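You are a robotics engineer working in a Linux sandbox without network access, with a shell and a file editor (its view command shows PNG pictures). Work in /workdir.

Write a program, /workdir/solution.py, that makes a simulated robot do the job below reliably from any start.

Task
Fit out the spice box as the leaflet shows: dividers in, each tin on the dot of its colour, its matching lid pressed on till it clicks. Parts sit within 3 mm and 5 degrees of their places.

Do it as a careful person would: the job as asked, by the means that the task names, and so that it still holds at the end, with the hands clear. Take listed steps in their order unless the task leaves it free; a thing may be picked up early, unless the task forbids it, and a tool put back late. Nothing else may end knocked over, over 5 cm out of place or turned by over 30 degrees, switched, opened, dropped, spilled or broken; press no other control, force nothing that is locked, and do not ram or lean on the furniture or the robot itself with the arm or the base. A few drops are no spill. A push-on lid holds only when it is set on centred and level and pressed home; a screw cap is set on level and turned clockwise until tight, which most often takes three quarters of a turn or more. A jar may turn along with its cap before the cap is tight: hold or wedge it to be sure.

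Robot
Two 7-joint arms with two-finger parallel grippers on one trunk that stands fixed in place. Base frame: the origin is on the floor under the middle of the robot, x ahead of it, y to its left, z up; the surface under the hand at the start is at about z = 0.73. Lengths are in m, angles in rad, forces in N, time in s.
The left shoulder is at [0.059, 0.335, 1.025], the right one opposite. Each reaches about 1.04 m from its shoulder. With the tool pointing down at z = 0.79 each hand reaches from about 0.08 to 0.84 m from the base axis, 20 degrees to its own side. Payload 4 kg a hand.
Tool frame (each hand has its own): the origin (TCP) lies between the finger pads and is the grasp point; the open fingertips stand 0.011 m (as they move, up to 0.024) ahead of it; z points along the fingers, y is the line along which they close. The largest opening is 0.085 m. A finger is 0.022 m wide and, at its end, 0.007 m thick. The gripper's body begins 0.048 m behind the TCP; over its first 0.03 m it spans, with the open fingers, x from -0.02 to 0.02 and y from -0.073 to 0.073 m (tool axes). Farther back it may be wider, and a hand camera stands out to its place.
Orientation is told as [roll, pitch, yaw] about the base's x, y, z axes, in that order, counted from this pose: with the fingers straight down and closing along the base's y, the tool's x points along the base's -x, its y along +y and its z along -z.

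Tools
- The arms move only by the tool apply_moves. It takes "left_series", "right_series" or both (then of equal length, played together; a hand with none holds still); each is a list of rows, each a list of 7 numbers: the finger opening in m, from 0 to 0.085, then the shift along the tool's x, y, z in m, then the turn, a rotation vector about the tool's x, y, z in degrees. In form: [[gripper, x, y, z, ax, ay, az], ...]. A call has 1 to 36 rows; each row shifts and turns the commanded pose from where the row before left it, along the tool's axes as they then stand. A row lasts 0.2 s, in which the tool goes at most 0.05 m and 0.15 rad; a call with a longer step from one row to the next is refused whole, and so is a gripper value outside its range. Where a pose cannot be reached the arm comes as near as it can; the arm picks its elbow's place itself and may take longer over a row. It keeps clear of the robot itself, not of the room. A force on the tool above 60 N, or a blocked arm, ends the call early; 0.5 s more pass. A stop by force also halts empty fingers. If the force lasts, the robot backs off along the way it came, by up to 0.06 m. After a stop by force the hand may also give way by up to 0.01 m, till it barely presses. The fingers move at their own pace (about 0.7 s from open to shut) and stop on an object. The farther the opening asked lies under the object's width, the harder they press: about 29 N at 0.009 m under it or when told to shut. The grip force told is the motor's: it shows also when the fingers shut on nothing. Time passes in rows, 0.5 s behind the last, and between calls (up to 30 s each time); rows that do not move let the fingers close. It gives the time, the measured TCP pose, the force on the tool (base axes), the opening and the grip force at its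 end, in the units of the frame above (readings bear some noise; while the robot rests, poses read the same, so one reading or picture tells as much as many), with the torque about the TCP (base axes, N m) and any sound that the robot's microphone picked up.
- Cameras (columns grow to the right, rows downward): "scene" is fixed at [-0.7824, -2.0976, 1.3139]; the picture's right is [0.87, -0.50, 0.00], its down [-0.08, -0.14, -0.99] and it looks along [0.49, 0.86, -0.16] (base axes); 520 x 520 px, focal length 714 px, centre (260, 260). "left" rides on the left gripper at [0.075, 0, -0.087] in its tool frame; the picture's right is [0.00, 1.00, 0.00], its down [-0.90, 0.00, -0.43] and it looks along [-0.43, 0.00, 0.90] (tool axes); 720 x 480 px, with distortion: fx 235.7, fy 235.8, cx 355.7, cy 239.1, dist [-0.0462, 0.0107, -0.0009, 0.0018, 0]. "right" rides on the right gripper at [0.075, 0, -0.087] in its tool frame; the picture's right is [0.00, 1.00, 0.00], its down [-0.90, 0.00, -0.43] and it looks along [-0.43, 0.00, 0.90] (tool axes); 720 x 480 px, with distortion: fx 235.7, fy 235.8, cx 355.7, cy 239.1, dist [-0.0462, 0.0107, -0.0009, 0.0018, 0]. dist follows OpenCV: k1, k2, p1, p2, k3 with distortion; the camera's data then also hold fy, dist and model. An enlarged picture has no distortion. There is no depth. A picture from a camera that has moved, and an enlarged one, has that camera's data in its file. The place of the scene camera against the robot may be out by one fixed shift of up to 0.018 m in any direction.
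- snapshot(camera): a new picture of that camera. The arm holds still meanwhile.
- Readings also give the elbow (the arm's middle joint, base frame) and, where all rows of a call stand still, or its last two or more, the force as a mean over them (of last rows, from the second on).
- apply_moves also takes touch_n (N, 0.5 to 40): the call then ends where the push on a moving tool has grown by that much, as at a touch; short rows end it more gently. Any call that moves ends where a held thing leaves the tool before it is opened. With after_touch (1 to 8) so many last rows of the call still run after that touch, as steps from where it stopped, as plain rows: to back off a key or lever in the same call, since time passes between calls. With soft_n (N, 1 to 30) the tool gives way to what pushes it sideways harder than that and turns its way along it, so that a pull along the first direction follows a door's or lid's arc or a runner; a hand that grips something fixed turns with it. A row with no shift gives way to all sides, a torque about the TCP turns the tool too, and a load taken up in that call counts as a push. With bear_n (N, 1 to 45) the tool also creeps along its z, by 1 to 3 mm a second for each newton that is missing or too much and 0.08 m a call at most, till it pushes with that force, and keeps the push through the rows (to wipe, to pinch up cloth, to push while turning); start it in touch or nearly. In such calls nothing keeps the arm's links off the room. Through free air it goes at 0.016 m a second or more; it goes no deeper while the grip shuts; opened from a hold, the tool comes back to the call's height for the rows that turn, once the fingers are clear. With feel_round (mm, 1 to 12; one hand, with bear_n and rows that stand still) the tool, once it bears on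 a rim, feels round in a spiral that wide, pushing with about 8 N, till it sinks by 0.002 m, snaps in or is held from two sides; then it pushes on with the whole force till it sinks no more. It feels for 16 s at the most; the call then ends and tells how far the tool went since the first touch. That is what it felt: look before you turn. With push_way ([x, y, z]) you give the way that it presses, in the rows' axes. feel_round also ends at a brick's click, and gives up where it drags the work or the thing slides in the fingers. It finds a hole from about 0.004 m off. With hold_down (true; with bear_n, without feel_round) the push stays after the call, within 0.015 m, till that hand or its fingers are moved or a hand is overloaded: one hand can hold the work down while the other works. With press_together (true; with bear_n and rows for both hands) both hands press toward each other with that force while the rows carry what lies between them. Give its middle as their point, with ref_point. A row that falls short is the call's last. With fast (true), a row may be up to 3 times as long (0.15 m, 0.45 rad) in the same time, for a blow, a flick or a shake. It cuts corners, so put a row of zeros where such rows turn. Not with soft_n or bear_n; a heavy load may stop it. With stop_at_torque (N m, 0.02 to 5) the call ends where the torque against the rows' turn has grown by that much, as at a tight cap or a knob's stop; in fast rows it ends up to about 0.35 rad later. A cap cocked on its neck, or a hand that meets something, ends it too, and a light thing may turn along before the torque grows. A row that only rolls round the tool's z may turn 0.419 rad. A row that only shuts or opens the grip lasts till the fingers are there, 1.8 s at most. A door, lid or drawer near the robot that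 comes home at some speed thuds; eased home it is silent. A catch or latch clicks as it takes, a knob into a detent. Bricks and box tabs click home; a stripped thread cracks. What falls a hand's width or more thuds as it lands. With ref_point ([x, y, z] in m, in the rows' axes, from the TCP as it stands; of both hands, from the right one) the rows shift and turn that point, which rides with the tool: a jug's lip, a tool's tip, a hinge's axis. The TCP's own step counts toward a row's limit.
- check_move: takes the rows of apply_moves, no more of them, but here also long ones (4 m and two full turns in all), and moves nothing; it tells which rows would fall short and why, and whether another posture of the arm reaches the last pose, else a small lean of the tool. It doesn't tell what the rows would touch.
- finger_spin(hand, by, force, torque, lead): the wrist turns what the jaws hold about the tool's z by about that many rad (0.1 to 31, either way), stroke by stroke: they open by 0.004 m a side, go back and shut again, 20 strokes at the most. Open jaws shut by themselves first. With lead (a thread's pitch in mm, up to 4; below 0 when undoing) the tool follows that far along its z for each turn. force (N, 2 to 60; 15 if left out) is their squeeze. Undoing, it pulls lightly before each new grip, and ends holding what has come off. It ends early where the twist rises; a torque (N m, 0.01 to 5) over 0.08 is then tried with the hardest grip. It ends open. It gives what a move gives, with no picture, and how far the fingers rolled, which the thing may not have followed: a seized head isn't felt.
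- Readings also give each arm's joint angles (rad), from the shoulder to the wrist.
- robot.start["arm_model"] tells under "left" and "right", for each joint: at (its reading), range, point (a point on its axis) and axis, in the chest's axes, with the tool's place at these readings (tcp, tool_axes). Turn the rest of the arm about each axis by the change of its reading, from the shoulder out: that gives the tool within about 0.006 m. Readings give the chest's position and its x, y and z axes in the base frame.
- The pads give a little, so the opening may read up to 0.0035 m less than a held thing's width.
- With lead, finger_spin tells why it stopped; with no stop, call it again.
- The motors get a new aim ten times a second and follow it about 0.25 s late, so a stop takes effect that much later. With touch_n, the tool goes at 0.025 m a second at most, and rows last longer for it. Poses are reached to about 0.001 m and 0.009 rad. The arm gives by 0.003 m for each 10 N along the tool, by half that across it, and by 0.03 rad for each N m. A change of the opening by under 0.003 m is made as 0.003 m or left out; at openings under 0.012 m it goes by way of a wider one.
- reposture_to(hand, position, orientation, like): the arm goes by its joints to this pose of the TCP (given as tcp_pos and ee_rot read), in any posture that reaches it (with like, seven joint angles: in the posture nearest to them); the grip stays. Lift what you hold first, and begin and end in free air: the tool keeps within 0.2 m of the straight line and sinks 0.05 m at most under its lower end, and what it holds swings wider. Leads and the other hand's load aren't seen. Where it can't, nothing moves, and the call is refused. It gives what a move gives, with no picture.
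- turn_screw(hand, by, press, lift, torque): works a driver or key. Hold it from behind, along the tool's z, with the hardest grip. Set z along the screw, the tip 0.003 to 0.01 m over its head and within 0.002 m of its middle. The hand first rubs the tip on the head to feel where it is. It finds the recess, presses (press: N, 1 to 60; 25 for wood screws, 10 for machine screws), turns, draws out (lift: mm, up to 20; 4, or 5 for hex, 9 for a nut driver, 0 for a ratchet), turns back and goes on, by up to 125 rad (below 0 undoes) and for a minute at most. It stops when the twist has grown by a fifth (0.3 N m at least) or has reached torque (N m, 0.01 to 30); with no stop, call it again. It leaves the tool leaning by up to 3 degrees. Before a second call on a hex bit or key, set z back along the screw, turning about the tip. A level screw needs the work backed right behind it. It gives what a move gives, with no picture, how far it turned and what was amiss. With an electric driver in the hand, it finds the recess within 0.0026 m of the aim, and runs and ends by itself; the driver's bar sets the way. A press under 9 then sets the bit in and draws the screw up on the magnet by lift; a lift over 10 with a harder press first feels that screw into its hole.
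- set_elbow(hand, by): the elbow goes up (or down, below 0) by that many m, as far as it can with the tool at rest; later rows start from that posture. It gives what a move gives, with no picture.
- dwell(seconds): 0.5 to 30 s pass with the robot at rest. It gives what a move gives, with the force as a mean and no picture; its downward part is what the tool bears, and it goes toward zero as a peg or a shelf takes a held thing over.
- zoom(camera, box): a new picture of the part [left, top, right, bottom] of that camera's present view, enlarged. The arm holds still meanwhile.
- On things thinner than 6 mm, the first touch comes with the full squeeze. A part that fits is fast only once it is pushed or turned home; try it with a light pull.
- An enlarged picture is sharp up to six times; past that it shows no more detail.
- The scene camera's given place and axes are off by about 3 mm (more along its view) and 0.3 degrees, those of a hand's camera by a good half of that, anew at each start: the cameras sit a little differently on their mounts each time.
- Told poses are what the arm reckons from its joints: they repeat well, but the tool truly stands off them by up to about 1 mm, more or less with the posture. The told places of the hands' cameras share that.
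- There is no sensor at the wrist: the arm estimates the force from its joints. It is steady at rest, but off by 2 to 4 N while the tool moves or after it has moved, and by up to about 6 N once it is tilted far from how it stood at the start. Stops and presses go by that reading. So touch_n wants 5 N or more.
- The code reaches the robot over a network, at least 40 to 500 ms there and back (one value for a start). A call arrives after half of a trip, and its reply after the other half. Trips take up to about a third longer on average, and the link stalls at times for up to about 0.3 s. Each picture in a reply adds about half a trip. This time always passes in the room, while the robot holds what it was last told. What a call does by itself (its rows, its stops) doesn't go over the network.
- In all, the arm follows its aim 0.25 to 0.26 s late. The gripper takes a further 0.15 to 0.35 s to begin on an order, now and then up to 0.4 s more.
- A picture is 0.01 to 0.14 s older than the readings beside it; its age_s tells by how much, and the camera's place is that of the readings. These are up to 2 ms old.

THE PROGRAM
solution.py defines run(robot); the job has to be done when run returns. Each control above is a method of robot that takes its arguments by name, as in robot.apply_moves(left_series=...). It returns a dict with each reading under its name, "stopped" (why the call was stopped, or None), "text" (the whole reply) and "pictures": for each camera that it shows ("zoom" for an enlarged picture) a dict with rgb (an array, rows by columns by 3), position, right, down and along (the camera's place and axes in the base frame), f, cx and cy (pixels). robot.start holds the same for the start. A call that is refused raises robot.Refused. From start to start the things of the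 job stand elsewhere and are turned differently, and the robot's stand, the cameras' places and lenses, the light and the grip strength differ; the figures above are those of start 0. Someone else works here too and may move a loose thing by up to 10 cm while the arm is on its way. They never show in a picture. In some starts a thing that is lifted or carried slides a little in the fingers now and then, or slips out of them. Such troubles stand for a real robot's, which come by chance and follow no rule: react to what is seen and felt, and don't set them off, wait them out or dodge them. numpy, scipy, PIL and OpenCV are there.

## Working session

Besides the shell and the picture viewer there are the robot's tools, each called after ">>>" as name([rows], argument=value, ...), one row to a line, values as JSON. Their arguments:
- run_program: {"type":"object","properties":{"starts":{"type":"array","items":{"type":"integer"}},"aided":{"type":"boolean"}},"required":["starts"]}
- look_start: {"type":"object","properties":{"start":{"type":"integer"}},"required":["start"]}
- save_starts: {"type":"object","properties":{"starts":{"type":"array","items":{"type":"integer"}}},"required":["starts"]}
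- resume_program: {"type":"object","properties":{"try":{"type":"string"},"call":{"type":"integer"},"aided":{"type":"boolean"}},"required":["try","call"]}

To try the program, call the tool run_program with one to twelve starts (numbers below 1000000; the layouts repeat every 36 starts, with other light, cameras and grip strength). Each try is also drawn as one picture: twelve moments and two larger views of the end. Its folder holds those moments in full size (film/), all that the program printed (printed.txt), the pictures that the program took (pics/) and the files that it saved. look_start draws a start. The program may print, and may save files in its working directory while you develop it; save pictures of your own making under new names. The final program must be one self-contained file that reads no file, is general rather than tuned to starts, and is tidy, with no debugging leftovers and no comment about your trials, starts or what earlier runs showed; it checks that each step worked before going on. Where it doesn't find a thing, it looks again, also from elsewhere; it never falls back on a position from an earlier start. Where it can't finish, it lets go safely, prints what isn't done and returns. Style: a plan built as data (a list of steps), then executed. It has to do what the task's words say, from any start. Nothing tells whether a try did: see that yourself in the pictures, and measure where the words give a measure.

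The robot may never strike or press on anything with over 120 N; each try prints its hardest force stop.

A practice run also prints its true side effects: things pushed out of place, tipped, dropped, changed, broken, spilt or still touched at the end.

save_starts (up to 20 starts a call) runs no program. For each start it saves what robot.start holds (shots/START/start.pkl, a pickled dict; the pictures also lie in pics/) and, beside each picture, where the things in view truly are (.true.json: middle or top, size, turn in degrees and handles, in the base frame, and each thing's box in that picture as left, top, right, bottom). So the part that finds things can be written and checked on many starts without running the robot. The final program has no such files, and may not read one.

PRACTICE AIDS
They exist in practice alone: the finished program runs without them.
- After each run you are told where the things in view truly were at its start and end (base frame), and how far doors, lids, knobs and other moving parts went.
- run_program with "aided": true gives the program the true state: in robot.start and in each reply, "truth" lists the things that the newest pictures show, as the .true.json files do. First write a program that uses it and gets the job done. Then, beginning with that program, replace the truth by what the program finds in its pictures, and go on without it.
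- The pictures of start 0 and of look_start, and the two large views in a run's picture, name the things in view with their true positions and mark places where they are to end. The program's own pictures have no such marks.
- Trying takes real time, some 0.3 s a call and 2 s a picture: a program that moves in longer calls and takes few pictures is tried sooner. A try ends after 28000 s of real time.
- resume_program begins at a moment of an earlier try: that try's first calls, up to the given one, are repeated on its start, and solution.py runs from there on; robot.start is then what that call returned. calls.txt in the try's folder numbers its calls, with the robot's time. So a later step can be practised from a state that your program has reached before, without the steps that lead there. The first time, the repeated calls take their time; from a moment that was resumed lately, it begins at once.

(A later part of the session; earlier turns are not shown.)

```bash
cd /workdir; cat src/p3*.py
```

```text
# ---------------------------------------------------------------- finding things on the table

BOX_SPAN = np.array([6 * MM, 6 * MM, 8 * MM, 0, 0, 2 * DEG])       # with height left free: the camera's is not yet known
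LEAST_SCORE = {"lid": 0.56, "tin": 0.4, "long": 0.3, "short": 0.3}
LEAST_MERIT = 0.54


def grid(area, cell, z):
    xs, ys = np.arange(area[0], area[1], cell), np.arange(area[2], area[3], cell)
    return np.stack(np.broadcast_arrays(xs[:, None], ys[None, :], z), axis=-1)


def table_tint(views):
    """The tint of the bare table top: the middle one of those that look like light wood."""
    points = grid(WORK_AREA, 0.01, TABLE_Z).reshape(-1, 3)
    tint = np.vstack([view.tint(points[view.sees(points)]) + view.optics.table for view in views])
    return np.median(tint[(np.abs(tint[:, 1] - 0.4) < 0.3) & (np.abs(tint[:, 2] - 0.07) < 0.1)], axis=0)


def best_views(views, point, count=4):
    return sorted((view for view in views if view.sees(point)), key=lambda view: np.linalg.norm(view.eye - point))[:count]


def misfit(views, points, wanted, others=()):
    """How far the tint at these points, where they are in sight, lies from each of the wanted ones."""
    shown = [np.zeros((0, 3))]
    for view in views:
        seen = view.sees(points)
        for block in (block for thing in others for block in thing.blocks()):
            seen &= ~block.hides(view.eye, points)
        shown.append(view.tint(points)[seen])
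    shown = np.vstack(shown)
    return mismatch(np.median(shown, axis=0), wanted) if len(shown) else np.ones(np.shape(wanted)[:-1])


class Chart:
    """What the views agree on at one height: the tint, and the edges as strength and twice their direction."""
    CELL = 2 * MM

    def __init__(self, views, z, area=WORK_AREA):
        self.points = grid(area, self.CELL, z)
        weight = np.full(self.points.shape[:2], 1e-3, np.float32)
        edges, tints_seen = np.zeros(weight.shape, np.complex64), np.zeros(self.points.shape, np.float32)
        for view in views:
            reach = 1.3 * (view.eye[2] - z)
            limits = np.add.outer(view.eye[:2] - area[::2], reach * SIGNS) / self.CELL
            patch = tuple(slice(*limit) for limit in np.maximum(limits, 0).astype(int))
            points = self.points[patch]
            if not points.size:
                continue
            tint = view.tint(points)
            slope = (cv2.Sobel(tint, -1, 0, 1) + 1j * cv2.Sobel(tint, -1, 1, 0)) * np.float32([1, 1.5, 2]) / 8
            edge = np.sum(slope ** 2, axis=-1)
            steepness = np.sqrt(np.abs(edge)) + 1e-6
            trust = view.sees(points) * np.clip(1.2 - np.linalg.norm((points - view.eye)[..., :2], axis=-1) / reach, 0, 1)
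            edges[patch] += trust * edge / steepness / (steepness + 0.05)
            tints_seen[patch] += trust[..., None] * tint
            weight[patch] += trust
        self.edges, self.tint, self.weight = edges / (weight + 0.3), tints_seen / weight[..., None], weight

    def mean_over(self, layer, spots, weights):
        """At each cell, the weighted mean of a layer over spots that are given about it as complex numbers."""
        size = int(np.abs(spots).max() / self.CELL) + 1
        kernel = np.zeros((2 * size + 1, 2 * size + 1), np.float32)
        np.add.at(kernel, tuple(np.rint(part / self.CELL).astype(int) + size for part in (spots.real, spots.imag)), weights)
        return cv2.filter2D(np.ascontiguousarray(layer), -1, kernel / len(spots), borderType=cv2.BORDER_CONSTANT)

    def match(self, outline, normals):
        return sum(self.mean_over(part(self.edges), outline, part(normals ** 2)) for part in (np.real, np.imag))

    def peaks(self, score, count):
        best = (score == ndimage.maximum_filter(score, 12)) & (score > 0.15)
        return [tuple(cell) for cell in np.argwhere(best)[np.argsort(-score[best])[:count]]]

    def circles(self, radius, count):
        normals = np.exp(2j * math.pi * np.arange(120) / 120)
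        score = self.match(radius * normals, normals)
        return [(score[cell], Pose(self.points[cell])) for cell in self.peaks(score, count)]

    def rectangles(self, length, width, wanted, count):
        along, across = (np.arange(-size / 2, size / 2, MM) for size in (length, width))
        outline = np.r_[along + 0.5j * width, along - 0.5j * width, 1j * across + length / 2, 1j * across - length / 2]
        normals = np.r_[np.full(2 * len(along), 1j), np.ones(2 * len(across))]
        inside = outline - 3 * MM * np.sign((outline / normals).real) * normals
        off_tint = np.minimum(mismatch(self.tint, wanted), 0.4).astype(np.float32)
        score, yaws = np.zeros((2, *self.edges.shape), np.float32)
        for yaw in np.arange(0, math.pi, 3 * self.CELL / length):
            way = np.exp(1j * yaw)
            found = self.match(outline * way, normals * way) - self.mean_over(off_tint, inside * way, 1)
            yaws[found > score] = yaw
            score = np.maximum(score, found)
        return [(score[cell], Pose(self.points[cell], turn(yaw=yaws[cell]))) for cell in self.peaks(score, count)]


def find_block(views, kind):
    """Likely poses of the box or the rack."""
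    length, width, height = SIZES[kind]
    return [top.shifted(-height / 2 * UP)
            for _, top in Chart(views, TABLE_Z + height).rectangles(length, width, TINTS[kind], 3)]


def refined(views, kind, pose, others=()):
    """The fit, in the nearest views, of a thing that rests on something level at about this pose."""
    shift = 6 * MM if kind not in ROUND else 4 * MM
    span = level_span(pose, shift, 1.5 * shift if kind in DIVIDERS else shift, 0 if kind in ROUND else shift / SIZES[kind][0])
    return fit(best_views(views, pose.p), DETAILS[kind], pose, span, others)


def dot_misfit(views, box):
    """How far the tints on the floor of the box lie from the leaflet's."""
    spot = ring(DOT_RADIUS / 2, BOX_FLOOR, count=8).points
    return np.mean([misfit(views, box.pose(spot + [*dot, 0]), PAINTS[colour], [box]) for colour, dot in DOTS.items()])


def calibrate(views, box):
    """Learns from views of the box, taken with the hand turned several ways, how the camera truly sits."""
    span, mount_span = level_span(box.pose, 5 * MM, 5 * MM, 2 * DEG), np.repeat([0.5 * MM, 0.02 * DEG], 3)
    fits = [fit([view], SHAPES["box"], box.pose, BOX_SPAN, [box], passes=3) for view in views]
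    profiles = [each for found in fits if found.sure() for each in found.profiles]
    if len(profiles) < 3:
        return False
    for _ in range(3):
        box.pose, views[0].optics.mount = polish(profiles, box.pose, span, mount_span)
        profiles = [Profiles(view, SHAPES["box"], box.pose, MM, box.blocks()) for view in views]
    return True


def colour_misfits(views, thing, others=()):
    """How badly each colour suits a tin or a lid."""
    radius, _, top = SIZES[thing.kind] / 2
    face = thing.pose(np.vstack([ring(radius * share, top, count=12).points for share in (0.3, 0.5, 0.7)]))
    paints, spices = ([table[colour] for colour in DOTS] for table in (PAINTS, SPICES))
    if thing.kind == "lid":
        return dict(zip(DOTS, misfit(views, face, paints, others)))
    label = thing.pose(np.vstack([ring(radius, z * MM, count=24).points for z in (-18, -4, 8)]))
    return dict(zip(DOTS, 0.6 * misfit(views, label, paints, [thing, *others]) + 0.4 * misfit(views, face, spices, others)))


def overlaps(thing, others):
    return any(one.body.gap(two.pose(0.8 * SHAPES[two.kind].points)).min() < 0
               for other in others if other.kind != "rack" for one, two in ((thing, other), (other, thing)))


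def find_round(views, kind, colours, others):
    """The tins or lids of these colours that stand on the table."""
    radius, _, top = SIZES[kind] / 2
    if not colours:
        return []
    found, costs = [], []
    for score, pose in Chart(views, TABLE_Z + 2 * top - MM).circles(radius, len(colours) + 8):
        pose = pose.shifted((MM - top) * UP)
        if score < LEAST_SCORE[kind] or overlaps(Thing(kind, pose), others + found):
            continue
        fitted = refined(views, kind, pose, others)
        found.append(Thing(kind, fitted.pose))
        misfits = colour_misfits(best_views(views, pose.p), found[-1], others)
        costs.append([2 * misfits[colour] + 2 - score - fitted.support() for colour in colours])
        DEBUG.append((kind, fitted.pose.p, score, fitted.support("top"), fitted.support(), min(misfits.values()), min(costs[-1])))
    costs = np.minimum(np.reshape(costs, (len(found), len(colours))), 1.6)
    return [Thing(kind, found[row].pose, colours[column])
            for row, column in zip(*linear_sum_assignment(costs)) if costs[row, column] < 1.6]


def in_rack(point, others):
    return any(thing.kind == "rack" and thing.body.gap([*point[:2], thing.pose.p[2]]) < -8 * MM for thing in others)


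def find_dividers(views, kind, count, others):
    """Dividers that stand on the table or in the rack, or else lie flat."""
    length, thickness, height = SIZES[kind]
    rated, found = [], []
    for foot, tall, rolls in ((RACK_FLOOR, height, [0]), (0, height, [0]), (0, thickness, SIGNS * math.pi / 2)):
        if len(found) == count:
            break
        for score, top in Chart(views, TABLE_Z + foot + tall).rectangles(length, height + thickness - tall, WOOD, 3 + 2 * count):
            pose = top.shifted(-tall / 2 * UP)
            if score < LEAST_SCORE[kind] or in_rack(pose.p, others) != bool(foot) or overlaps(Thing(kind, pose), others):
                continue
            for roll in rolls:
                fitted = refined(views, kind, pose @ Pose(R=turn(roll)), others)
                merit = np.mean([score] + [fitted.support(tag) for tag in ("top", "end", "end", "notch")])
                rated.append((merit, Thing(kind, fitted.pose)))
                DEBUG.append((kind, fitted.pose.p, score, roll, [fitted.support(t) for t in ("top", "foot", "end", "notch")], merit))
        found = []
        for merit, thing in sorted(rated, key=lambda pair: -pair[0]):
            if merit > LEAST_MERIT and len(found) < count and not overlaps(thing, found):
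                found.append(thing)
    return found


def in_sight(view, patch, others):
    """Which points of a face of a part the view shows well."""
    rays = view.eye - patch.points
    shown = (np.sum(patch.faces[:, 0] * rays, 1) > 0.3 * np.linalg.norm(rays, axis=1)) & view.sees(patch.points)
    for block in blocks_near(others, patch.points.mean(0), 0.2):
        shown &= ~block.hides(view.eye, patch.points)
    return shown


def hollowness(kind, found, others):
    """Above zero if a fit shows the hollow of a lid, or the notches of a divider, where they should be."""
    if kind not in RECESSES:
        return 0.0
    hollow, sides = RECESSES[kind]
    hollow, contrasts = hollow.moved(found.pose), []
    for view in (each.view for each in found.profiles):
        steps = [np.linalg.norm(view.tint(found.pose(side)) - view.tint(hollow.points), axis=1) for side in sides]
        contrasts += list(np.min(steps, axis=0)[in_sight(view, hollow, others)])
    return np.clip(np.median(contrasts) + found.support("inside") - 0.27, -0.2, 0.1) if len(contrasts) > 2 else 0.0


def merit(thing, found, others):
    """How well the edges of a fit, and the tints between them, bear out that the part lies so, and that way up."""
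    off_tints = [[0.6]]
    for (patch, wanted), each in itertools.product(PATCHES[thing.kind], found.profiles):
        patch = patch.moved(found.pose)
        off_tints.append(mismatch(each.view.tint(patch.points), wanted[thing.colour])[in_sight(each.view, patch, others)])
    hits = np.concatenate([found.hits(tag) for tag in ("top", "foot", "end", "seam", "label")])
    support = hits.sum() / (len(hits) + 15 * len(found.profiles) + 1)
    return support - np.minimum(np.concatenate(off_tints), 0.6).mean() + hollowness(thing.kind, found, others)


def either_way_up(views, thing, span, others):
    """The merit and the fit of a part at about its pose or turned over in the same room, whichever is better."""
    fits = [fit(views, SHAPES[thing.kind], thing.pose @ Pose(R=turn(roll)), span, others, passes=3) for roll in (0, math.pi)]
    return max(((merit(thing, found, others), found) for found in fits), key=lambda pair: pair[0])


class Stack:
    """Charts of an area, one over the other, in which a part of some tint can be sought however it lies."""
    CELLS = np.array([Chart.CELL, Chart.CELL, 4 * MM])
    LEVELS = 32

    def __init__(self, views, area, wanted, others):
        self.corner, self.random = np.array([area[0], area[2], TABLE_Z - self.CELLS[2]]), np.random.default_rng(0)
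        shape = (*grid(area, Chart.CELL, 0).shape[:2], self.LEVELS)
        self.edges, self.off_tint, self.gap = (np.zeros(shape, kind) for kind in (np.complex64, np.float32, np.float32))
        for level in range(self.LEVELS):
            chart, gap = Chart(views, self.corner[2] + level * self.CELLS[2], area), self.gap[..., level]
            gap[:] = chart.points[..., 2] - TABLE_Z
            for block in (block for thing in others for block in thing.blocks()):
                cells = self.index(block.corners())[:, :2]
                patch = tuple(map(slice, np.maximum(cells.min(0) - 2, 0), np.maximum(cells.max(0) + 3, 0)))
                gap[patch] = np.minimum(gap[patch], block.gap(chart.points[patch]))
            trust = np.clip(chart.weight - 0.7, 0, 1) * (gap > 2.5 * MM)            # one view alone tells no height
            self.edges[..., level] = chart.edges * trust
            self.off_tint[..., level] = np.minimum(mismatch(chart.tint, wanted), 0.5)

    def index(self, points):
        return np.rint((points - self.corner) / self.CELLS).astype(int)

    def read(self, layer, points, places, axes):
        """The layer at these points of a part, for each of its many poses."""
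        cells = self.index(np.einsum("hij,nj->hni", axes, points, optimize=True) + places[:, None])
        return layer.take(np.ravel_multi_index(np.moveaxis(cells, -1, 0), layer.shape, mode="clip"))

    @staticmethod
    def headings(edges, axes):
        """The level part of each edge's direction as a complex number, or zero if it can't be seen from above."""
        upward = np.einsum("hk,nfk->hnf", axes[:, 2], edges.faces, optimize=True).max(-1) > 0.3
        return upward * (axes[:, 0] @ edges.tangents.T + 1j * axes[:, 1] @ edges.tangents.T)

    def guesses(self, edges, odds, tipping, count):
        """Poses that each lay one edge point of a part along a strong edge."""
        random = self.random
        cells = np.unravel_index(np.searchsorted(odds, random.uniform(0, odds[-1], count)), self.edges.shape)
        angles = random.normal(0, (35 * DEG, tipping, 0), (count, 3)) * random.uniform(0, 1, (count, 1)) ** 2
        angles[:, 0] += random.integers(4, size=count) * math.pi / 2
        axes = Rotation.from_euler("xyz", angles).as_matrix()
        headings = self.headings(edges, axes)
        chosen = np.argmax(np.abs(headings) * random.uniform(0, 1, headings.shape), axis=1)
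        yaws = np.angle(-self.edges[cells]) / 2 - np.angle(headings[np.arange(count), chosen])
        axes = Rotation.from_rotvec(np.outer(yaws + math.pi * random.integers(2, size=count), UP)).as_matrix() @ axes
        return np.column_stack(cells) * self.CELLS + self.corner - np.einsum("hij,hj->hi", axes, edges.points[chosen]), axes

    def likely_poses(self, kind, count):
        """Many guesses are rated; the best one of each neighbourhood is improved by small random changes."""
        edges = SHAPES[kind][::len(SHAPES[kind].tags) // 70]
        if kind == "tin":
            edges += TIN_FLANKS
        patch, _ = PATCHES[kind][0]
        odds = np.abs(self.edges) ** 4 * np.exp(-10 * ndimage.minimum_filter(self.off_tint, (5, 5, 3)))
        odds = np.cumsum(odds, dtype=float)

        def rate(places, axes):
            ways = self.headings(edges, axes) ** 2
            match = -np.sum((self.read(self.edges, edges.points, places, axes) * ways.conj()).real, axis=1)
            upward = axes[:, 2] @ patch.faces[:, 0].T > -0.05
            tint = np.sum(self.read(self.off_tint, patch.points, places, axes) * upward, axis=1) / (upward.sum(1) + 0.01)
            gaps = self.read(self.gap, edges.points, places, axes)
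            sunk, afloat = np.mean(gaps < -2 * MM, axis=1), gaps.min(1) > 4.5 * MM
            return match / (np.abs(ways).sum(1) + 10) - tint - 2 * sunk - 0.1 * afloat

        def best_apart(places, axes, count):
            scores = np.concatenate([rate(places[first:first + 5000], axes[first:first + 5000])
                                     for first in range(0, len(places), 5000)])
            order = np.argsort(-scores)
            niches = np.column_stack([places // 0.015, np.abs(axes[:, 2, 2]) // 0.35])[order]
            kept = order[np.sort(np.unique(niches, axis=0, return_index=True)[1])[:count]]
            return places[kept], axes[kept]

        tipping = 0 if kind in ROUND else 3 * MM / SIZES[kind][0] * 15
        batches = [best_apart(*self.guesses(edges, odds, tipping, 20000), 25) for _ in range(12)]
        places, axes = map(np.concatenate, zip(*batches))
        levers = np.maximum(np.linalg.norm(SIZES[kind] * (1 - np.eye(3)), axis=1) / 2, 0.02)
        for spread, kept in zip(np.array([5, 4, 3, 2, 1.5, 1]) * MM, (150, 100, 60, 40, 30, count)):
            steps = self.random.normal(0, spread, (120, len(places), 6)) * (self.random.uniform(size=(120, len(places), 6)) < 0.5)
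            steps[0] = 0
            steps[..., 0] *= 4 if kind in DIVIDERS else 1
            places = (places + np.einsum("hij,mhj->mhi", axes, steps[..., :3])).reshape(-1, 3)
            turns = Rotation.from_rotvec((steps[..., 3:] / levers).reshape(-1, 3)).as_matrix()
            places, axes = best_apart(places, np.tile(axes, (120, 1, 1)) @ turns, kept)
        return [Pose(place, axis) for place, axis in zip(places, axes)]


def lies_within(thing, others):
    """Whether much of a part would lie inside other ones; a lid may hook over a rim, and dividers cross."""
    skin = joined([patch for patch, _ in PATCHES[thing.kind]])
    points = thing.pose(skin.points - 1.5 * MM * skin.faces[:, 0])
    return np.mean(np.any([other.body.gap(points) < 0 for other in others], axis=0)) > 0.4


def find_tumbled(views, area, kind, colour, others):
    """Poses in which a part may lie in an area, any way up and on top of anything, with their merits; the best first."""
    levers = np.linalg.norm(SIZES[kind] * (1 - np.eye(3)), axis=1) / 2
    span = 4 * MM * np.r_[1, 1, 1, np.array([1, 1, kind in DIVIDERS]) / levers]
    rated, found = [], []
    for pose in Stack(views, area, PATCHES[kind][0][1][colour], others).likely_poses(kind, 14):
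        worth, fitted = either_way_up(best_views(views, pose.p, 5), Thing(kind, pose, colour), span, others)
        rated.append((worth, Thing(kind, fitted.pose, colour)))
    parts = [thing for thing in others if thing.kind in PATCHES]
    for worth, thing in sorted(rated, key=lambda pair: -pair[0]):
        if not lies_within(thing, parts + [other for _, other in found]):
            found.append((worth, thing))
    return found


def stood_level(views, thing, others):
    """A part that is found about upright on one of the level surfaces is taken to stand on it exactly."""
    half = SIZES[thing.kind] / 2
    foot = thing.pose(half * [(1, 0, -1), (-1, 0, -1), (0, 1, -1), (0, -1, -1)])[:, 2] - TABLE_Z
    for floor in (0, RACK_FLOOR, SIZES["box"][2] / 2 + BOX_FLOOR):
        if thing.pose.tilt < 6 * DEG and np.abs(foot - floor).max() < 3.5 * MM:
            level = Pose([*thing.pose.p[:2], TABLE_Z + floor + half[2]], turn(yaw=thing.pose.yaw))
            return Thing(thing.kind, refined(views, thing.kind, level, others).pose, thing.colour)
    return thing


class Clutter:
    """The room taken by what is neither bare table nor a known thing, as the views bound it."""
    CELL = 8 * MM
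    AREA = (0.15, 1.10, -0.40, 1.00)

    def __init__(self, views, things):
        points = np.stack([grid(self.AREA, self.CELL, TABLE_Z + (level + 0.5) * self.CELL) for level in range(24)], axis=2)
        seen, free = np.zeros((2, *points.shape[:3]))
        for view in views:
            tint = tints(view.smooth) - view.optics.table
            known = ((np.abs(tint[..., 1]) < 0.2) & (np.abs(tint[..., 2]) < 0.06)).astype(np.uint8)
            for thing in things:
                pixels, _ = view.project(Block(thing.pose, thing.body.half + 4 * MM, thing.body.round).corners())
                cv2.fillConvexPoly(known, cv2.convexHull(np.clip(pixels, -2000, 2000).astype(np.int32)), 1)
            known = cv2.morphologyEx(known, cv2.MORPH_CLOSE, np.ones((5, 5)))
            near = np.linalg.norm((points - view.eye)[..., :2], axis=-1) < 2 * (view.eye[2] - points[..., 2])
            near[near] = view.sees(points[near])
            seen[near] += 1
            free[near] += sample(known, view.project(points[near])[0])
        taken = np.logical_and.accumulate((seen > 0) & (free <= 0.3 * seen), axis=2)
        self.unseen = seen[..., 0] == 0
        self.room = (ndimage.distance_transform_edt(~taken) - 0.5) * self.CELL

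    def gap(self, points):
        cells = (points - [*self.AREA[::2], TABLE_Z + self.CELL / 2]) / self.CELL
        above = np.maximum(cells[..., 2] - self.room.shape[2], 0) * self.CELL
        return ndimage.map_coordinates(self.room, np.moveaxis(cells, -1, 0), order=1, mode="nearest") + above


DEBUG = []
```

```bash
cd /workdir; cat src/p4*.py src/p5*.py
```

```text
# ---------------------------------------------------------------- the arms

SETTLING = 7 * MM


class Setback(Exception):
    """A move or a check did not go as it should."""


class Lost(Setback):
    """A setback after which it is no longer known where things are."""


def tool_axes(spin, roll=0.0, pitch=0.0):
    """The tool pointing down, leaning by a roll and a pitch at once, then turned about the vertical."""
    return Rotation.from_rotvec([0, 0, spin]).as_matrix() @ Rotation.from_rotvec([roll, pitch, 0]).as_matrix() @ TOOL_DOWN


def tool_spin(pose):
    axes = pose.R @ TOOL_DOWN
    return math.atan2(axes[1, 0] - axes[0, 1], axes[0, 0] + axes[1, 1])


def tool_angles(pose):
    """Spin, roll and pitch."""
    spin = tool_spin(pose)
    return np.r_[spin, Rotation.from_matrix(turn(yaw=-spin) @ pose.R @ TOOL_DOWN).as_rotvec()[:2]]


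def leans(pose):
    return pose.R[2, 2] > -math.cos(4 * DEG)


class Hand:
    """One arm with its gripper and camera.  goal is the pose it was last told, pose the one it reads."""

    def __init__(self, robot, side):
        self.robot, self.side = robot, side
        self.mirror = 1 if side == "left" else -1
        self.shoulder = SHOULDER * [1, self.mirror, 1]
        self.camera = robot.snapshot(camera=side)["pictures"][side]
        self.optics, self.offset, self.sounds = Optics(), np.zeros(3), ""
        self.take_in(robot.start)
        self.goal, self.grip = self.pose, FULL_OPENING

    def take_in(self, reply):
        position, angles, self.opening, force, joints = (
            reply[f"{self.side}_{name}"] for name in ("tcp_pos", "ee_rot", "gripper_width", "wrist_force", "joint angles"))
        self.pose = Pose(position + self.offset, turn(*angles) @ TOOL_DOWN)
        self.force, self.wrist_angle = np.array(force), self.mirror * joints[6]
        self.twisted = abs(joints[2]) > 0.6
        self.sounds += " ".join(line for line in reply["text"].splitlines() if line.startswith("heard"))

    def bearing(self, point):
        return math.atan2(*(point - self.shoulder)[1::-1])

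    def stretch(self, pose):
        return np.linalg.norm(pose([0, 0, -WRIST_TO_TCP]) - self.shoulder)

    def wrist_turn(self, pose):
        """About how far the last joint is turned at this pose."""
        return wrap(self.bearing(pose([0, 0, -WRIST_TO_TCP])) - math.pi - tool_spin(pose))

    def reaches(self, *poses):
        return all(WRIST_RANGE[0] < self.stretch(pose) < WRIST_RANGE[1] and abs(self.wrist_turn(pose)) < WRIST_TURN
                   for pose in poses)

    def stance(self, pose, wrist_angle=0.0):
        """Position, spin, roll and pitch, with the spin counted so that the last joint is nearest to this angle."""
        spin, roll, pitch = tool_angles(pose)
        middle = self.bearing(pose([0, 0, -WRIST_TO_TCP])) - math.pi - wrist_angle
        return np.r_[pose.p, middle + wrap(spin - middle), roll, pitch]

    def leaning_out(self, point, spin):
        """The tool at this point, leaning out from the shoulder as much as its reach needs."""
        sideways = turn(yaw=self.bearing(point))[:, 1]
        for lean in np.arange(0, 60 * DEG, 2 * DEG):
            pose = Pose(point, Rotation.from_rotvec(-lean * sideways).as_matrix() @ tool_axes(spin))
            if self.stretch(pose) < WRIST_RANGE[1] - 0.01:
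                break
        return pose

    def way_to(self, target):
        """A leaning tool does its turning well within reach."""
        def drawn_in(pose):
            out = (pose.p - self.shoulder) * [1, 1, 0]
            return pose.shifted(out * min(0, 0.45 / np.linalg.norm(out) - 1))

        turning = abs(self.stance(target)[3] - self.stance(self.goal, self.wrist_angle)[3]) > 30 * DEG
        return [drawn_in(self.goal), drawn_in(target), target] if turning and (leans(self.goal) or leans(target)) else [target]

    def rows(self, targets, step, turn_step=TURN_STEP):
        """Rows that lead from the goal through the targets."""
        rows, at, start = [], self.goal, self.stance(self.goal, self.wrist_angle)
        for end in map(self.stance, targets):
            change = end - start
            count = math.ceil(max(np.linalg.norm(change[:3]) / step, np.linalg.norm(change[3:]) / turn_step, 1))
            for stance in np.linspace(start, end, count + 1)[1:]:
                pose = Pose(stance[:3], tool_axes(*stance[3:]))
                row, at = at.inverse() @ pose, pose
                rows.append([self.grip, *row.p.tolist(), *Rotation.from_matrix(row.R).as_rotvec(degrees=True).tolist()])
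            start = end
        return rows

    def can_follow(self, *targets):
        reply = self.robot.check_move(**{f"{self.side}_series": self.rows(targets, 0.2, 0.5)})
        return "fall short" not in reply["text"]

    def play(self, *targets, step=0.045, rest=0, **guards):
        """Goes through the targets and rests for some rows; tells why it ended early, if it did."""
        rows = self.rows(targets, step) + [[self.grip, 0, 0, 0, 0, 0, 0]] * rest
        for first in range(0, len(rows), 36):
            try:
                reply = self.robot.apply_moves(**{f"{self.side}_series": rows[first:first + 36]}, **guards)
                why = reply["stopped"] or ("a pose was out of reach" if "out of reach" in reply["text"] else None)
                self.take_in(reply)
            except self.robot.Refused as refusal:
                why = str(refusal)
            if why:
                self.goal = self.pose
                return why
        self.goal = targets[-1] if targets else self.goal
        return None

    def move(self, *targets, **how):
        why = self.play(*targets, **how)
        if why:
            raise Setback(why)

    def unwind(self, pose):
        """Goes to a pose in free air by the joints, and ends in the plain posture with the elbow up."""
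        plain = [-self.mirror * self.bearing(pose.p), 0.2, 0, 1.6, 0, 1.35, self.mirror * self.wrist_turn(pose)]
        angles = Rotation.from_matrix(pose.R @ TOOL_DOWN).as_euler("xyz")
        try:
            self.take_in(self.robot.reposture_to(hand=self.side, position=pose.p.tolist(), orientation=angles.tolist(),
                                                 like=plain))
            self.goal = self.pose
        except self.robot.Refused:
            self.move(*self.way_to(pose))

    def lift(self, rise, **how):
        self.move(self.goal.shifted(rise * UP), **how)

    def lower(self, height, step, touch=6, line=UP):
        """Goes down a line to a height, but no farther than to a touch; tells how far above it that leaves it."""
        self.play(self.goal.shifted((height - self.pose.p[2]) * line / line[2]), step=step, touch_n=touch)
        return self.pose.p[2] - height

    def settle(self, target, points, tolerance):
        """Works off the joints' friction until these points of the tool stand over their places at the target.

        It starts SETTLING above the target and sinks step by step, so the joints end up as they go when lowering.
        """
        middle = points.mean(0)
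        self.move(target.shifted(SETTLING * UP), rest=1)
        for height in np.linspace(SETTLING, 0, 8)[1:]:
            if np.linalg.norm((target(points) - self.pose(points))[:, :2], axis=1).max() < tolerance:
                return
            twist = Rotation.from_matrix(target.R @ self.pose.R.T).as_rotvec()
            axes = Rotation.from_rotvec(0.7 * twist).as_matrix() @ self.goal.R
            place = self.goal(middle) + 0.7 * (target(middle) - self.pose(middle))
            place[2] = target(middle)[2] + height
            self.move(Pose(place - axes @ middle, axes), rest=1)

    def wiggle(self, radius):
        """Circles once about where it stands, sinking a little as it goes."""
        middle = self.goal
        for point, depth in zip([*ring(radius, 0, count=6).points, np.zeros(3)], np.linspace(0.7, 2.8, 7) * MM):
            self.move(middle.shifted(point - depth * UP), rest=1)

        self.grip = float(np.clip(opening, 0, FULL_OPENING))
        self.move(rest=3)

    def look(self, points=None):
        """A picture of the whole view, or an enlarged one of the part of it that holds these points."""
        if points is None:
            picture = self.robot.snapshot(camera=self.side)["pictures"][self.side]
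        else:
            full = np.array(self.camera["rgb"].shape[1::-1])
            lens = Lens(self.camera, self.pose @ CAMERA_IN_TOOL, self.opening, self.optics)
            pixels = np.clip(lens.project(points)[0], 0, full)
            middle = (pixels.max(0) + pixels.min(0)) / 2
            half = np.clip(np.max((pixels.max(0) - middle + 20) / full), 0.1, 0.5) * full
            middle = np.clip(middle, half, full - half)
            box = np.rint([*(middle - half), *(middle + half)]).astype(int).tolist()
            picture = self.robot.zoom(camera=self.side, box=box)["pictures"]["zoom"]
        view = View(picture, self.opening, self.optics)
        self.offset = self.offset + view.tool.p - self.pose.p
        self.pose = view.tool
        return view
# ---------------------------------------------------------------- the plan

@dataclass(frozen=True)
class Step:
    """A part, and where it goes in the frame of the box."""
    kind: str
    colour: str
    spot: tuple
    yaw: float = 0.0

    def __str__(self):
        return str(Thing(self.kind, Pose(), self.colour))

    def takes(self, thing):
        return (thing.kind, thing.colour) == (self.kind, self.colour)

    @property
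    def tin(self):
        return Step("tin", self.colour, self.spot)

    @property
    def home(self):
        height = SIZES[self.kind][2]
        top = SIZES["tin"][2] + LID_ABOVE_TIN if self.kind == "lid" else height
        return Pose([*self.spot, BOX_FLOOR + top - height / 2], turn(yaw=self.yaw))


PLAN = [Step("long", "", (0, 0)),
        *(Step("short", "", (slot * CELL_PITCH, 0), math.pi / 2) for slot in (-1, 0, 1)),
        *(Step("tin", colour, tuple(dot)) for colour, dot in DOTS.items()),
        *(Step("lid", colour, tuple(dot)) for colour, dot in DOTS.items())]

HOVER = 0.10                                        # the hand travels and looks from this far over its grasps
GRIP_DEPTH = {"long": 17 * MM, "short": 17 * MM, "tin": 20 * MM, "lid": 11.5 * MM}
# Where along a part the hand may grip, the best first: that puts a divider's end right under the camera.
GRIP_ALONG = {"long": (29, 87, 104), "short": (-22, -42, -52)}
GRIP_ALONG_TUMBLED = {"long": (29, 44, 14, 58, 72, 80, 87, 95, 104), "short": (30, 38, 46, 50, 54, 15), "tin": (14, 3, 22),
                      "lid": (0.5,)}
GRIP_GAPS = {16 * MM: 0, 7 * MM: 12, 4 * MM: 26}    # how much wider than a part the fingers open, and what that costs
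TOO_CROWDED = 70
RELEASE = 8 * MM
TAKING_GAP = 20 * MM
PARKING_AREA = (0.32, 0.66, -0.10, 0.78)
PITCHES = np.array([0, 6, -6, 12, -12, 18, -18, 24, -24, 30, -30, 36, -36, 42, -42]) * DEG
ROLLS = np.array([0, 3, -3, 6, -6, 9, -9, 12, -12, 16, -16]) * DEG


def above(pose):
    return pose.shifted(HOVER * UP)


def viewpoint(tool):
    """From here the camera sees past the hand and its load to where the tool is going."""
    return tool @ Pose([0, 0, HOVER / tool.R[2, 2]])


def drawn_back(tool):
    return tool @ Pose([0, 0, -0.06])


def alike_poses(kind, pose):
    """The poses in which a part is the same as in this one."""
    return [Pose(pose.p, turn(yaw=yaw) @ pose.R) for yaw in np.arange(0, 360, 15 if kind in ROUND else 180) * DEG]


def nearest_alike(kind, pose, like):
    return min(alike_poses(kind, pose), key=lambda alike: abs(wrap(alike.yaw - like.yaw)))


@dataclass
class Grasp:
    cost: float
    tool: Pose
    width: float
    opening: float
    line: np.ndarray = field(default_factory=UP.copy)       # along which the fingers come down


def jaw_frames(thing):
    """Frames at the middle of a part for jaws that close along y, with z upward; and the half sizes of its contact in each."""
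    (x, y, z), pose = SIZES[thing.kind] / 2, thing.pose
    long, axis = pose.R[:, 0], pose.R[:, 2]
    if thing.kind in DIVIDERS:
        choices = [(way * pose.R[:, k], np.cross(long, pose.R[:, k]), half)
                   for k, half in ((1, (x, y, z)), (2, (x, z, y))) for way in SIGNS]
    else:
        level = np.cross(UP, axis) if pose.tilt > DEG else pose.R[:, 1]
        diameters = Rotation.from_rotvec(np.outer(np.arange(0, 360, 15) * DEG, axis)).apply(unit(level))
        choices = [(across, axis, (0, y, z)) if abs(axis[2]) > 0.5 else (across, np.cross(axis, across), (z, y, 0))
                   for across in diameters]
        choices += [(way * axis, upward_across(axis), (0, z, y)) for way in SIGNS if abs(axis[2]) < 0.5]
    for across, upward, half in choices:
        if abs(across[2]) < (0.75 if thing.kind in DIVIDERS else 0.5):
            upward = upward * np.sign(upward[2])
            yield Pose(pose.p, np.column_stack([np.cross(across, upward), across, upward])), np.array(half)


def can_stand(kind, held, width):
    """Whether a part that is held so can be stood upright on the table by the same hand."""
    tool = held.inverse()
    return (tool.R[2, 2] < -math.cos(52 * DEG) and abs(tool.R[2, 1]) < 0.3
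            and tool(hand_outline(width))[:, 2].min() > 1.5 * MM - SIZES[kind][2] / 2)


def takings(kind, held, width):
    """Poses, in the frame of a part that is held so, in which the other hand has room to take it by its top."""
    length, thickness, height = SIZES[kind]
    alongs = sorted(np.arange(-length / 2 + 0.012, length / 2 - 0.011, 7 * MM), key=abs) if kind in DIVIDERS else [0]
    openings = (width + 2 * RELEASE, thickness + TAKING_GAP)
    for along, spin in itertools.product(alongs, np.arange(0, 360, 180 if kind in DIVIDERS else 30) * DEG):
        tool = Pose([along, 0, height / 2 - GRIP_DEPTH[kind] + fingertip(thickness)], tool_axes(spin))
        pairs = ((held @ tool, *openings), ((held @ tool).inverse(), *openings[::-1]))
        if all(block.gap(pose(hand_outline(other))).min() > 5 * MM for pose, one, other in pairs for block in hand_blocks(one)):
            yield tool


def righting_cost(kind, held, width):
    return 0 if can_stand(kind, held, width) else 10 if any(takings(kind, held, width)) else 45


class Table:
    """What stands where: the box with the parts fitted into it, the loose parts, and the rest."""

    def __init__(self):
        self.box, self.rack, self.clutter = None, None, None
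        self.loose, self.fitted = [], {}
        self.snags = []                             # poses of the tool at which something went wrong

    def part(self, step):
        return Thing(step.kind, self.box.pose @ self.fitted[step], step.colour)

    def count_as_loose(self, step):
        self.loose.append(self.part(step))
        del self.fitted[step]

    def things(self, without=()):
        inside = [self.part(step) for step in self.fitted if step not in without]
        return [thing for thing in [self.box, self.rack, *inside, *self.loose] if thing and thing not in without]

    def missing(self, kind, load=None):
        """The colours of the parts of this kind that are neither in the box nor in the hand."""
        colours = [step.colour for step in PLAN if step.kind == kind and step not in self.fitted]
        if load and load.kind == kind:
            colours.remove(load.colour)
        return colours

    def find_box(self, views):
        """Finds the box, either way round as its dots tell, or else as it was before; tells whether it is there."""
        before = self.box
        for pose in find_block(views, "box"):
            near = best_views(views, pose.p)
            either_way = [Thing("box", pose @ Pose(R=turn(yaw=yaw))) for yaw in (0, math.pi)]
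            self.box = min(either_way, key=lambda box: (abs(wrap(box.pose.yaw - before.pose.yaw)) if self.fitted
                                                        else dot_misfit(near, box)))
            if any(fit([view], SHAPES["box"], self.box.pose, BOX_SPAN, self.things(self.loose), passes=3).sure()
                   for view in near):
                return True
        self.box = before
        return False

    def find(self, views, load):
        """Finds afresh the loose parts that rest on the table or in the rack; tells whether that is all of them."""
        self.loose = []
        self.box.pose = refined(views, "box", self.box.pose, self.things()).pose
        self.rack = next((Thing("rack", refined(views, "rack", pose).pose) for pose in find_block(views, "rack")), None)
        for kind in ("lid", "tin"):
            self.loose += find_round(views, kind, self.missing(kind, load), self.things())
        for kind in DIVIDERS:
            self.loose += find_dividers(views, kind, len(self.missing(kind, load)), self.things())
        return not self.unfound(load)

    def unfound(self, load):
        """The steps whose parts are not in the box, not in the hand and not known to lie anywhere."""
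        steps = [step for step in PLAN if step not in self.fitted]
        for thing in self.loose + [load] * bool(load):
            steps.remove(next(step for step in steps if step.takes(thing)))
        return steps

    def crowding(self, points, blocks, roomy=7 * MM):
        """A cost for coming near other things; there is no going through the known ones."""
        gap = min([block.gap(points).min() for block in blocks] + [roomy])
        if gap < 0.8 * MM or points[:, 2].min() < TABLE_Z:
            return math.inf
        return (3 * (roomy - gap) + max(0, roomy + 6 * MM - self.clutter.gap(points).min())) / MM

    def ranked(self, hand, grasps, without):
        """The grasps that the hand can reach and has room for, the best first."""
        grasps = [grasp for grasp in grasps if hand.reaches(grasp.tool, above(grasp.tool))]
        blocks = blocks_near(self.things(without), grasps[0].tool.p, 0.3) if grasps else []
        for grasp in grasps:
            grasp.cost += self.crowding(grasp.tool(hand_outline(grasp.opening)), blocks)
            grasp.cost += 0.6 * hand.wrist_turn(grasp.tool) ** 2
            grasp.cost += 10 * sum(np.linalg.norm((snag.p - grasp.tool.p)[:2]) < 7 * MM
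                                   and abs(wrap(snag.yaw - grasp.tool.yaw)) < 25 * DEG for snag in self.snags)
        return sorted((grasp for grasp in grasps if grasp.cost < math.inf), key=lambda grasp: grasp.cost)

    def grasp_at(self, thing, frame, half, along, roll, pitch, blocks):
        """The pads on the top of a part, the fingertips clear of what it rests on; None if too little is left to grip."""
        width, line = 2 * half[1], upward_across(frame.R[:, 1])
        depth = min(GRIP_DEPTH[thing.kind], 2 * half[2] or math.inf)
        steady = np.column_stack([np.cross(frame.R[:, 1], line), frame.R[:, 1], line])
        axes = steady @ Rotation.from_euler("XY", [roll, pitch]).as_matrix() @ TOOL_DOWN
        tool = Pose(frame([-along, 0, max(half[2] - depth / 2, 0)]) + axes[:, 2] * (depth / 2 - fingertip(width)), axes)
        tool = tool.shifted(max(0, TABLE_Z + 1.8 * MM - tool(hand_outline(width))[:, 2].min()) * line / line[2])
        rises = np.arange(0, max(0.55 * depth, 2.5 * MM) if half[2] else 6 * MM, MM)
        tips = tool(hand_outline(width)[:20]) + rises[:, None, None] * line
        clear = np.all([block.gap(tips).min(1) > 1.7 * MM for block in blocks] + [rises >= 0], axis=0)
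        rise = rises[np.argmax(clear)]
        cost = (2 * abs(roll) + abs(pitch) + 1.5 * math.acos(line[2])) / DEG + 2 * rise / MM
        return Grasp(cost, tool.shifted(rise * line), width, width, line)

    def grasps(self, hand, thing, without):
        """An upright part is gripped with the least lean that the reach allows; a tumbled one so that it can be righted."""
        blocks, grasps = blocks_near(self.things(without), thing.pose.p, SIZES[thing.kind][0] / 2 + 0.04), []
        rolls = ROLLS if thing.upright and thing.kind in DIVIDERS else [0]
        leans_tried = sorted(itertools.product(rolls, PITCHES), key=lambda lean: 2 * abs(lean[0]) + abs(lean[1]))
        for frame, half in jaw_frames(thing):
            alongs, rank_cost = (GRIP_ALONG, 25) if thing.upright else (GRIP_ALONG_TUMBLED, 1)
            for rank, along in enumerate(np.outer(alongs[thing.kind], [MM, -MM]).ravel() if half[0] else [0]):
                tried = (self.grasp_at(thing, frame, half, along, *lean, blocks) for lean in leans_tried)
                reached = (grasp for grasp in tried if hand.reaches(grasp.tool, above(grasp.tool)))
                for grasp in itertools.islice(reached, 1 if thing.upright else 7):
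                    grasps += [replace(grasp, cost=grasp.cost + rank_cost * rank + extra, opening=grasp.width + gap)
                               for gap, extra in GRIP_GAPS.items()]
        grasps = self.ranked(hand, grasps, without)[:60]
        for grasp in grasps if not thing.upright else []:
            grasp.cost += righting_cost(thing.kind, grasp.tool.inverse() @ thing.pose, grasp.width)
        return sorted(grasps, key=lambda grasp: grasp.cost)

    def next_to_take(self, hand, step):
        """What lies on the box, or the part for this step that is easiest to grip; or else a neighbour in its way."""
        def trouble(thing):
            return min((grasp.cost for grasp in self.grasps(hand, thing, [thing])), default=math.inf)

        parts = ([thing for thing in self.loose if self.box.body.gap([*thing.pose.p[:2], self.box.pose.p[2]]) < 0]
                 or [thing for thing in self.loose if step.takes(thing)])
        if not parts:
            raise Lost(f"the {step} is nowhere in sight")
        troubles = {part: trouble(part) for part in parts}
        part = min(parts, key=lambda part: troubles[part] + 50 * (not part.upright))
        outline = part.pose(SHAPES[part.kind].points)
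        neighbours = [thing for thing in self.loose if thing is not part and thing.body.gap(outline).min() < 0.03]
        return min(neighbours, key=trouble) if neighbours and troubles[part] > TOO_CROWDED else part

    def free_places(self, thing, near):
        """Poses on the bare table, standing upright with room all round, the best first."""
        points = grid(PARKING_AREA, 0.02, TABLE_Z + SIZES[thing.kind][2] / 2).reshape(-1, 3)
        reach = SIZES[thing.kind][0] / 2 - SIZES[thing.kind][1] / 2
        blocks, places = [block for other in self.things([thing]) for block in other.blocks()], []
        for yaw in np.arange(0, math.pi, math.pi if thing.kind in ROUND else math.pi / 8):
            spine = points[:, None] + np.linspace(-reach, reach, 13)[:, None] * turn(yaw=yaw)[:, 0]
            spine[..., 2] = TABLE_Z + 4 * MM
            gaps = np.min([block.gap(spine) for block in blocks] + [self.box.body.gap(spine), self.clutter.gap(spine)], axis=(0, 2))
            gaps -= SIZES[thing.kind][1] / 2
            costs = 8 * np.maximum(0.05 - gaps, 0) + 0.5 * np.linalg.norm(points - near, axis=1)
            places += [(cost, Pose(point, turn(yaw=yaw))) for cost, point, gap in zip(costs, points, gaps) if gap > 0.02]
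        return [pose for _, pose in sorted(places, key=lambda place: place[0])]
```

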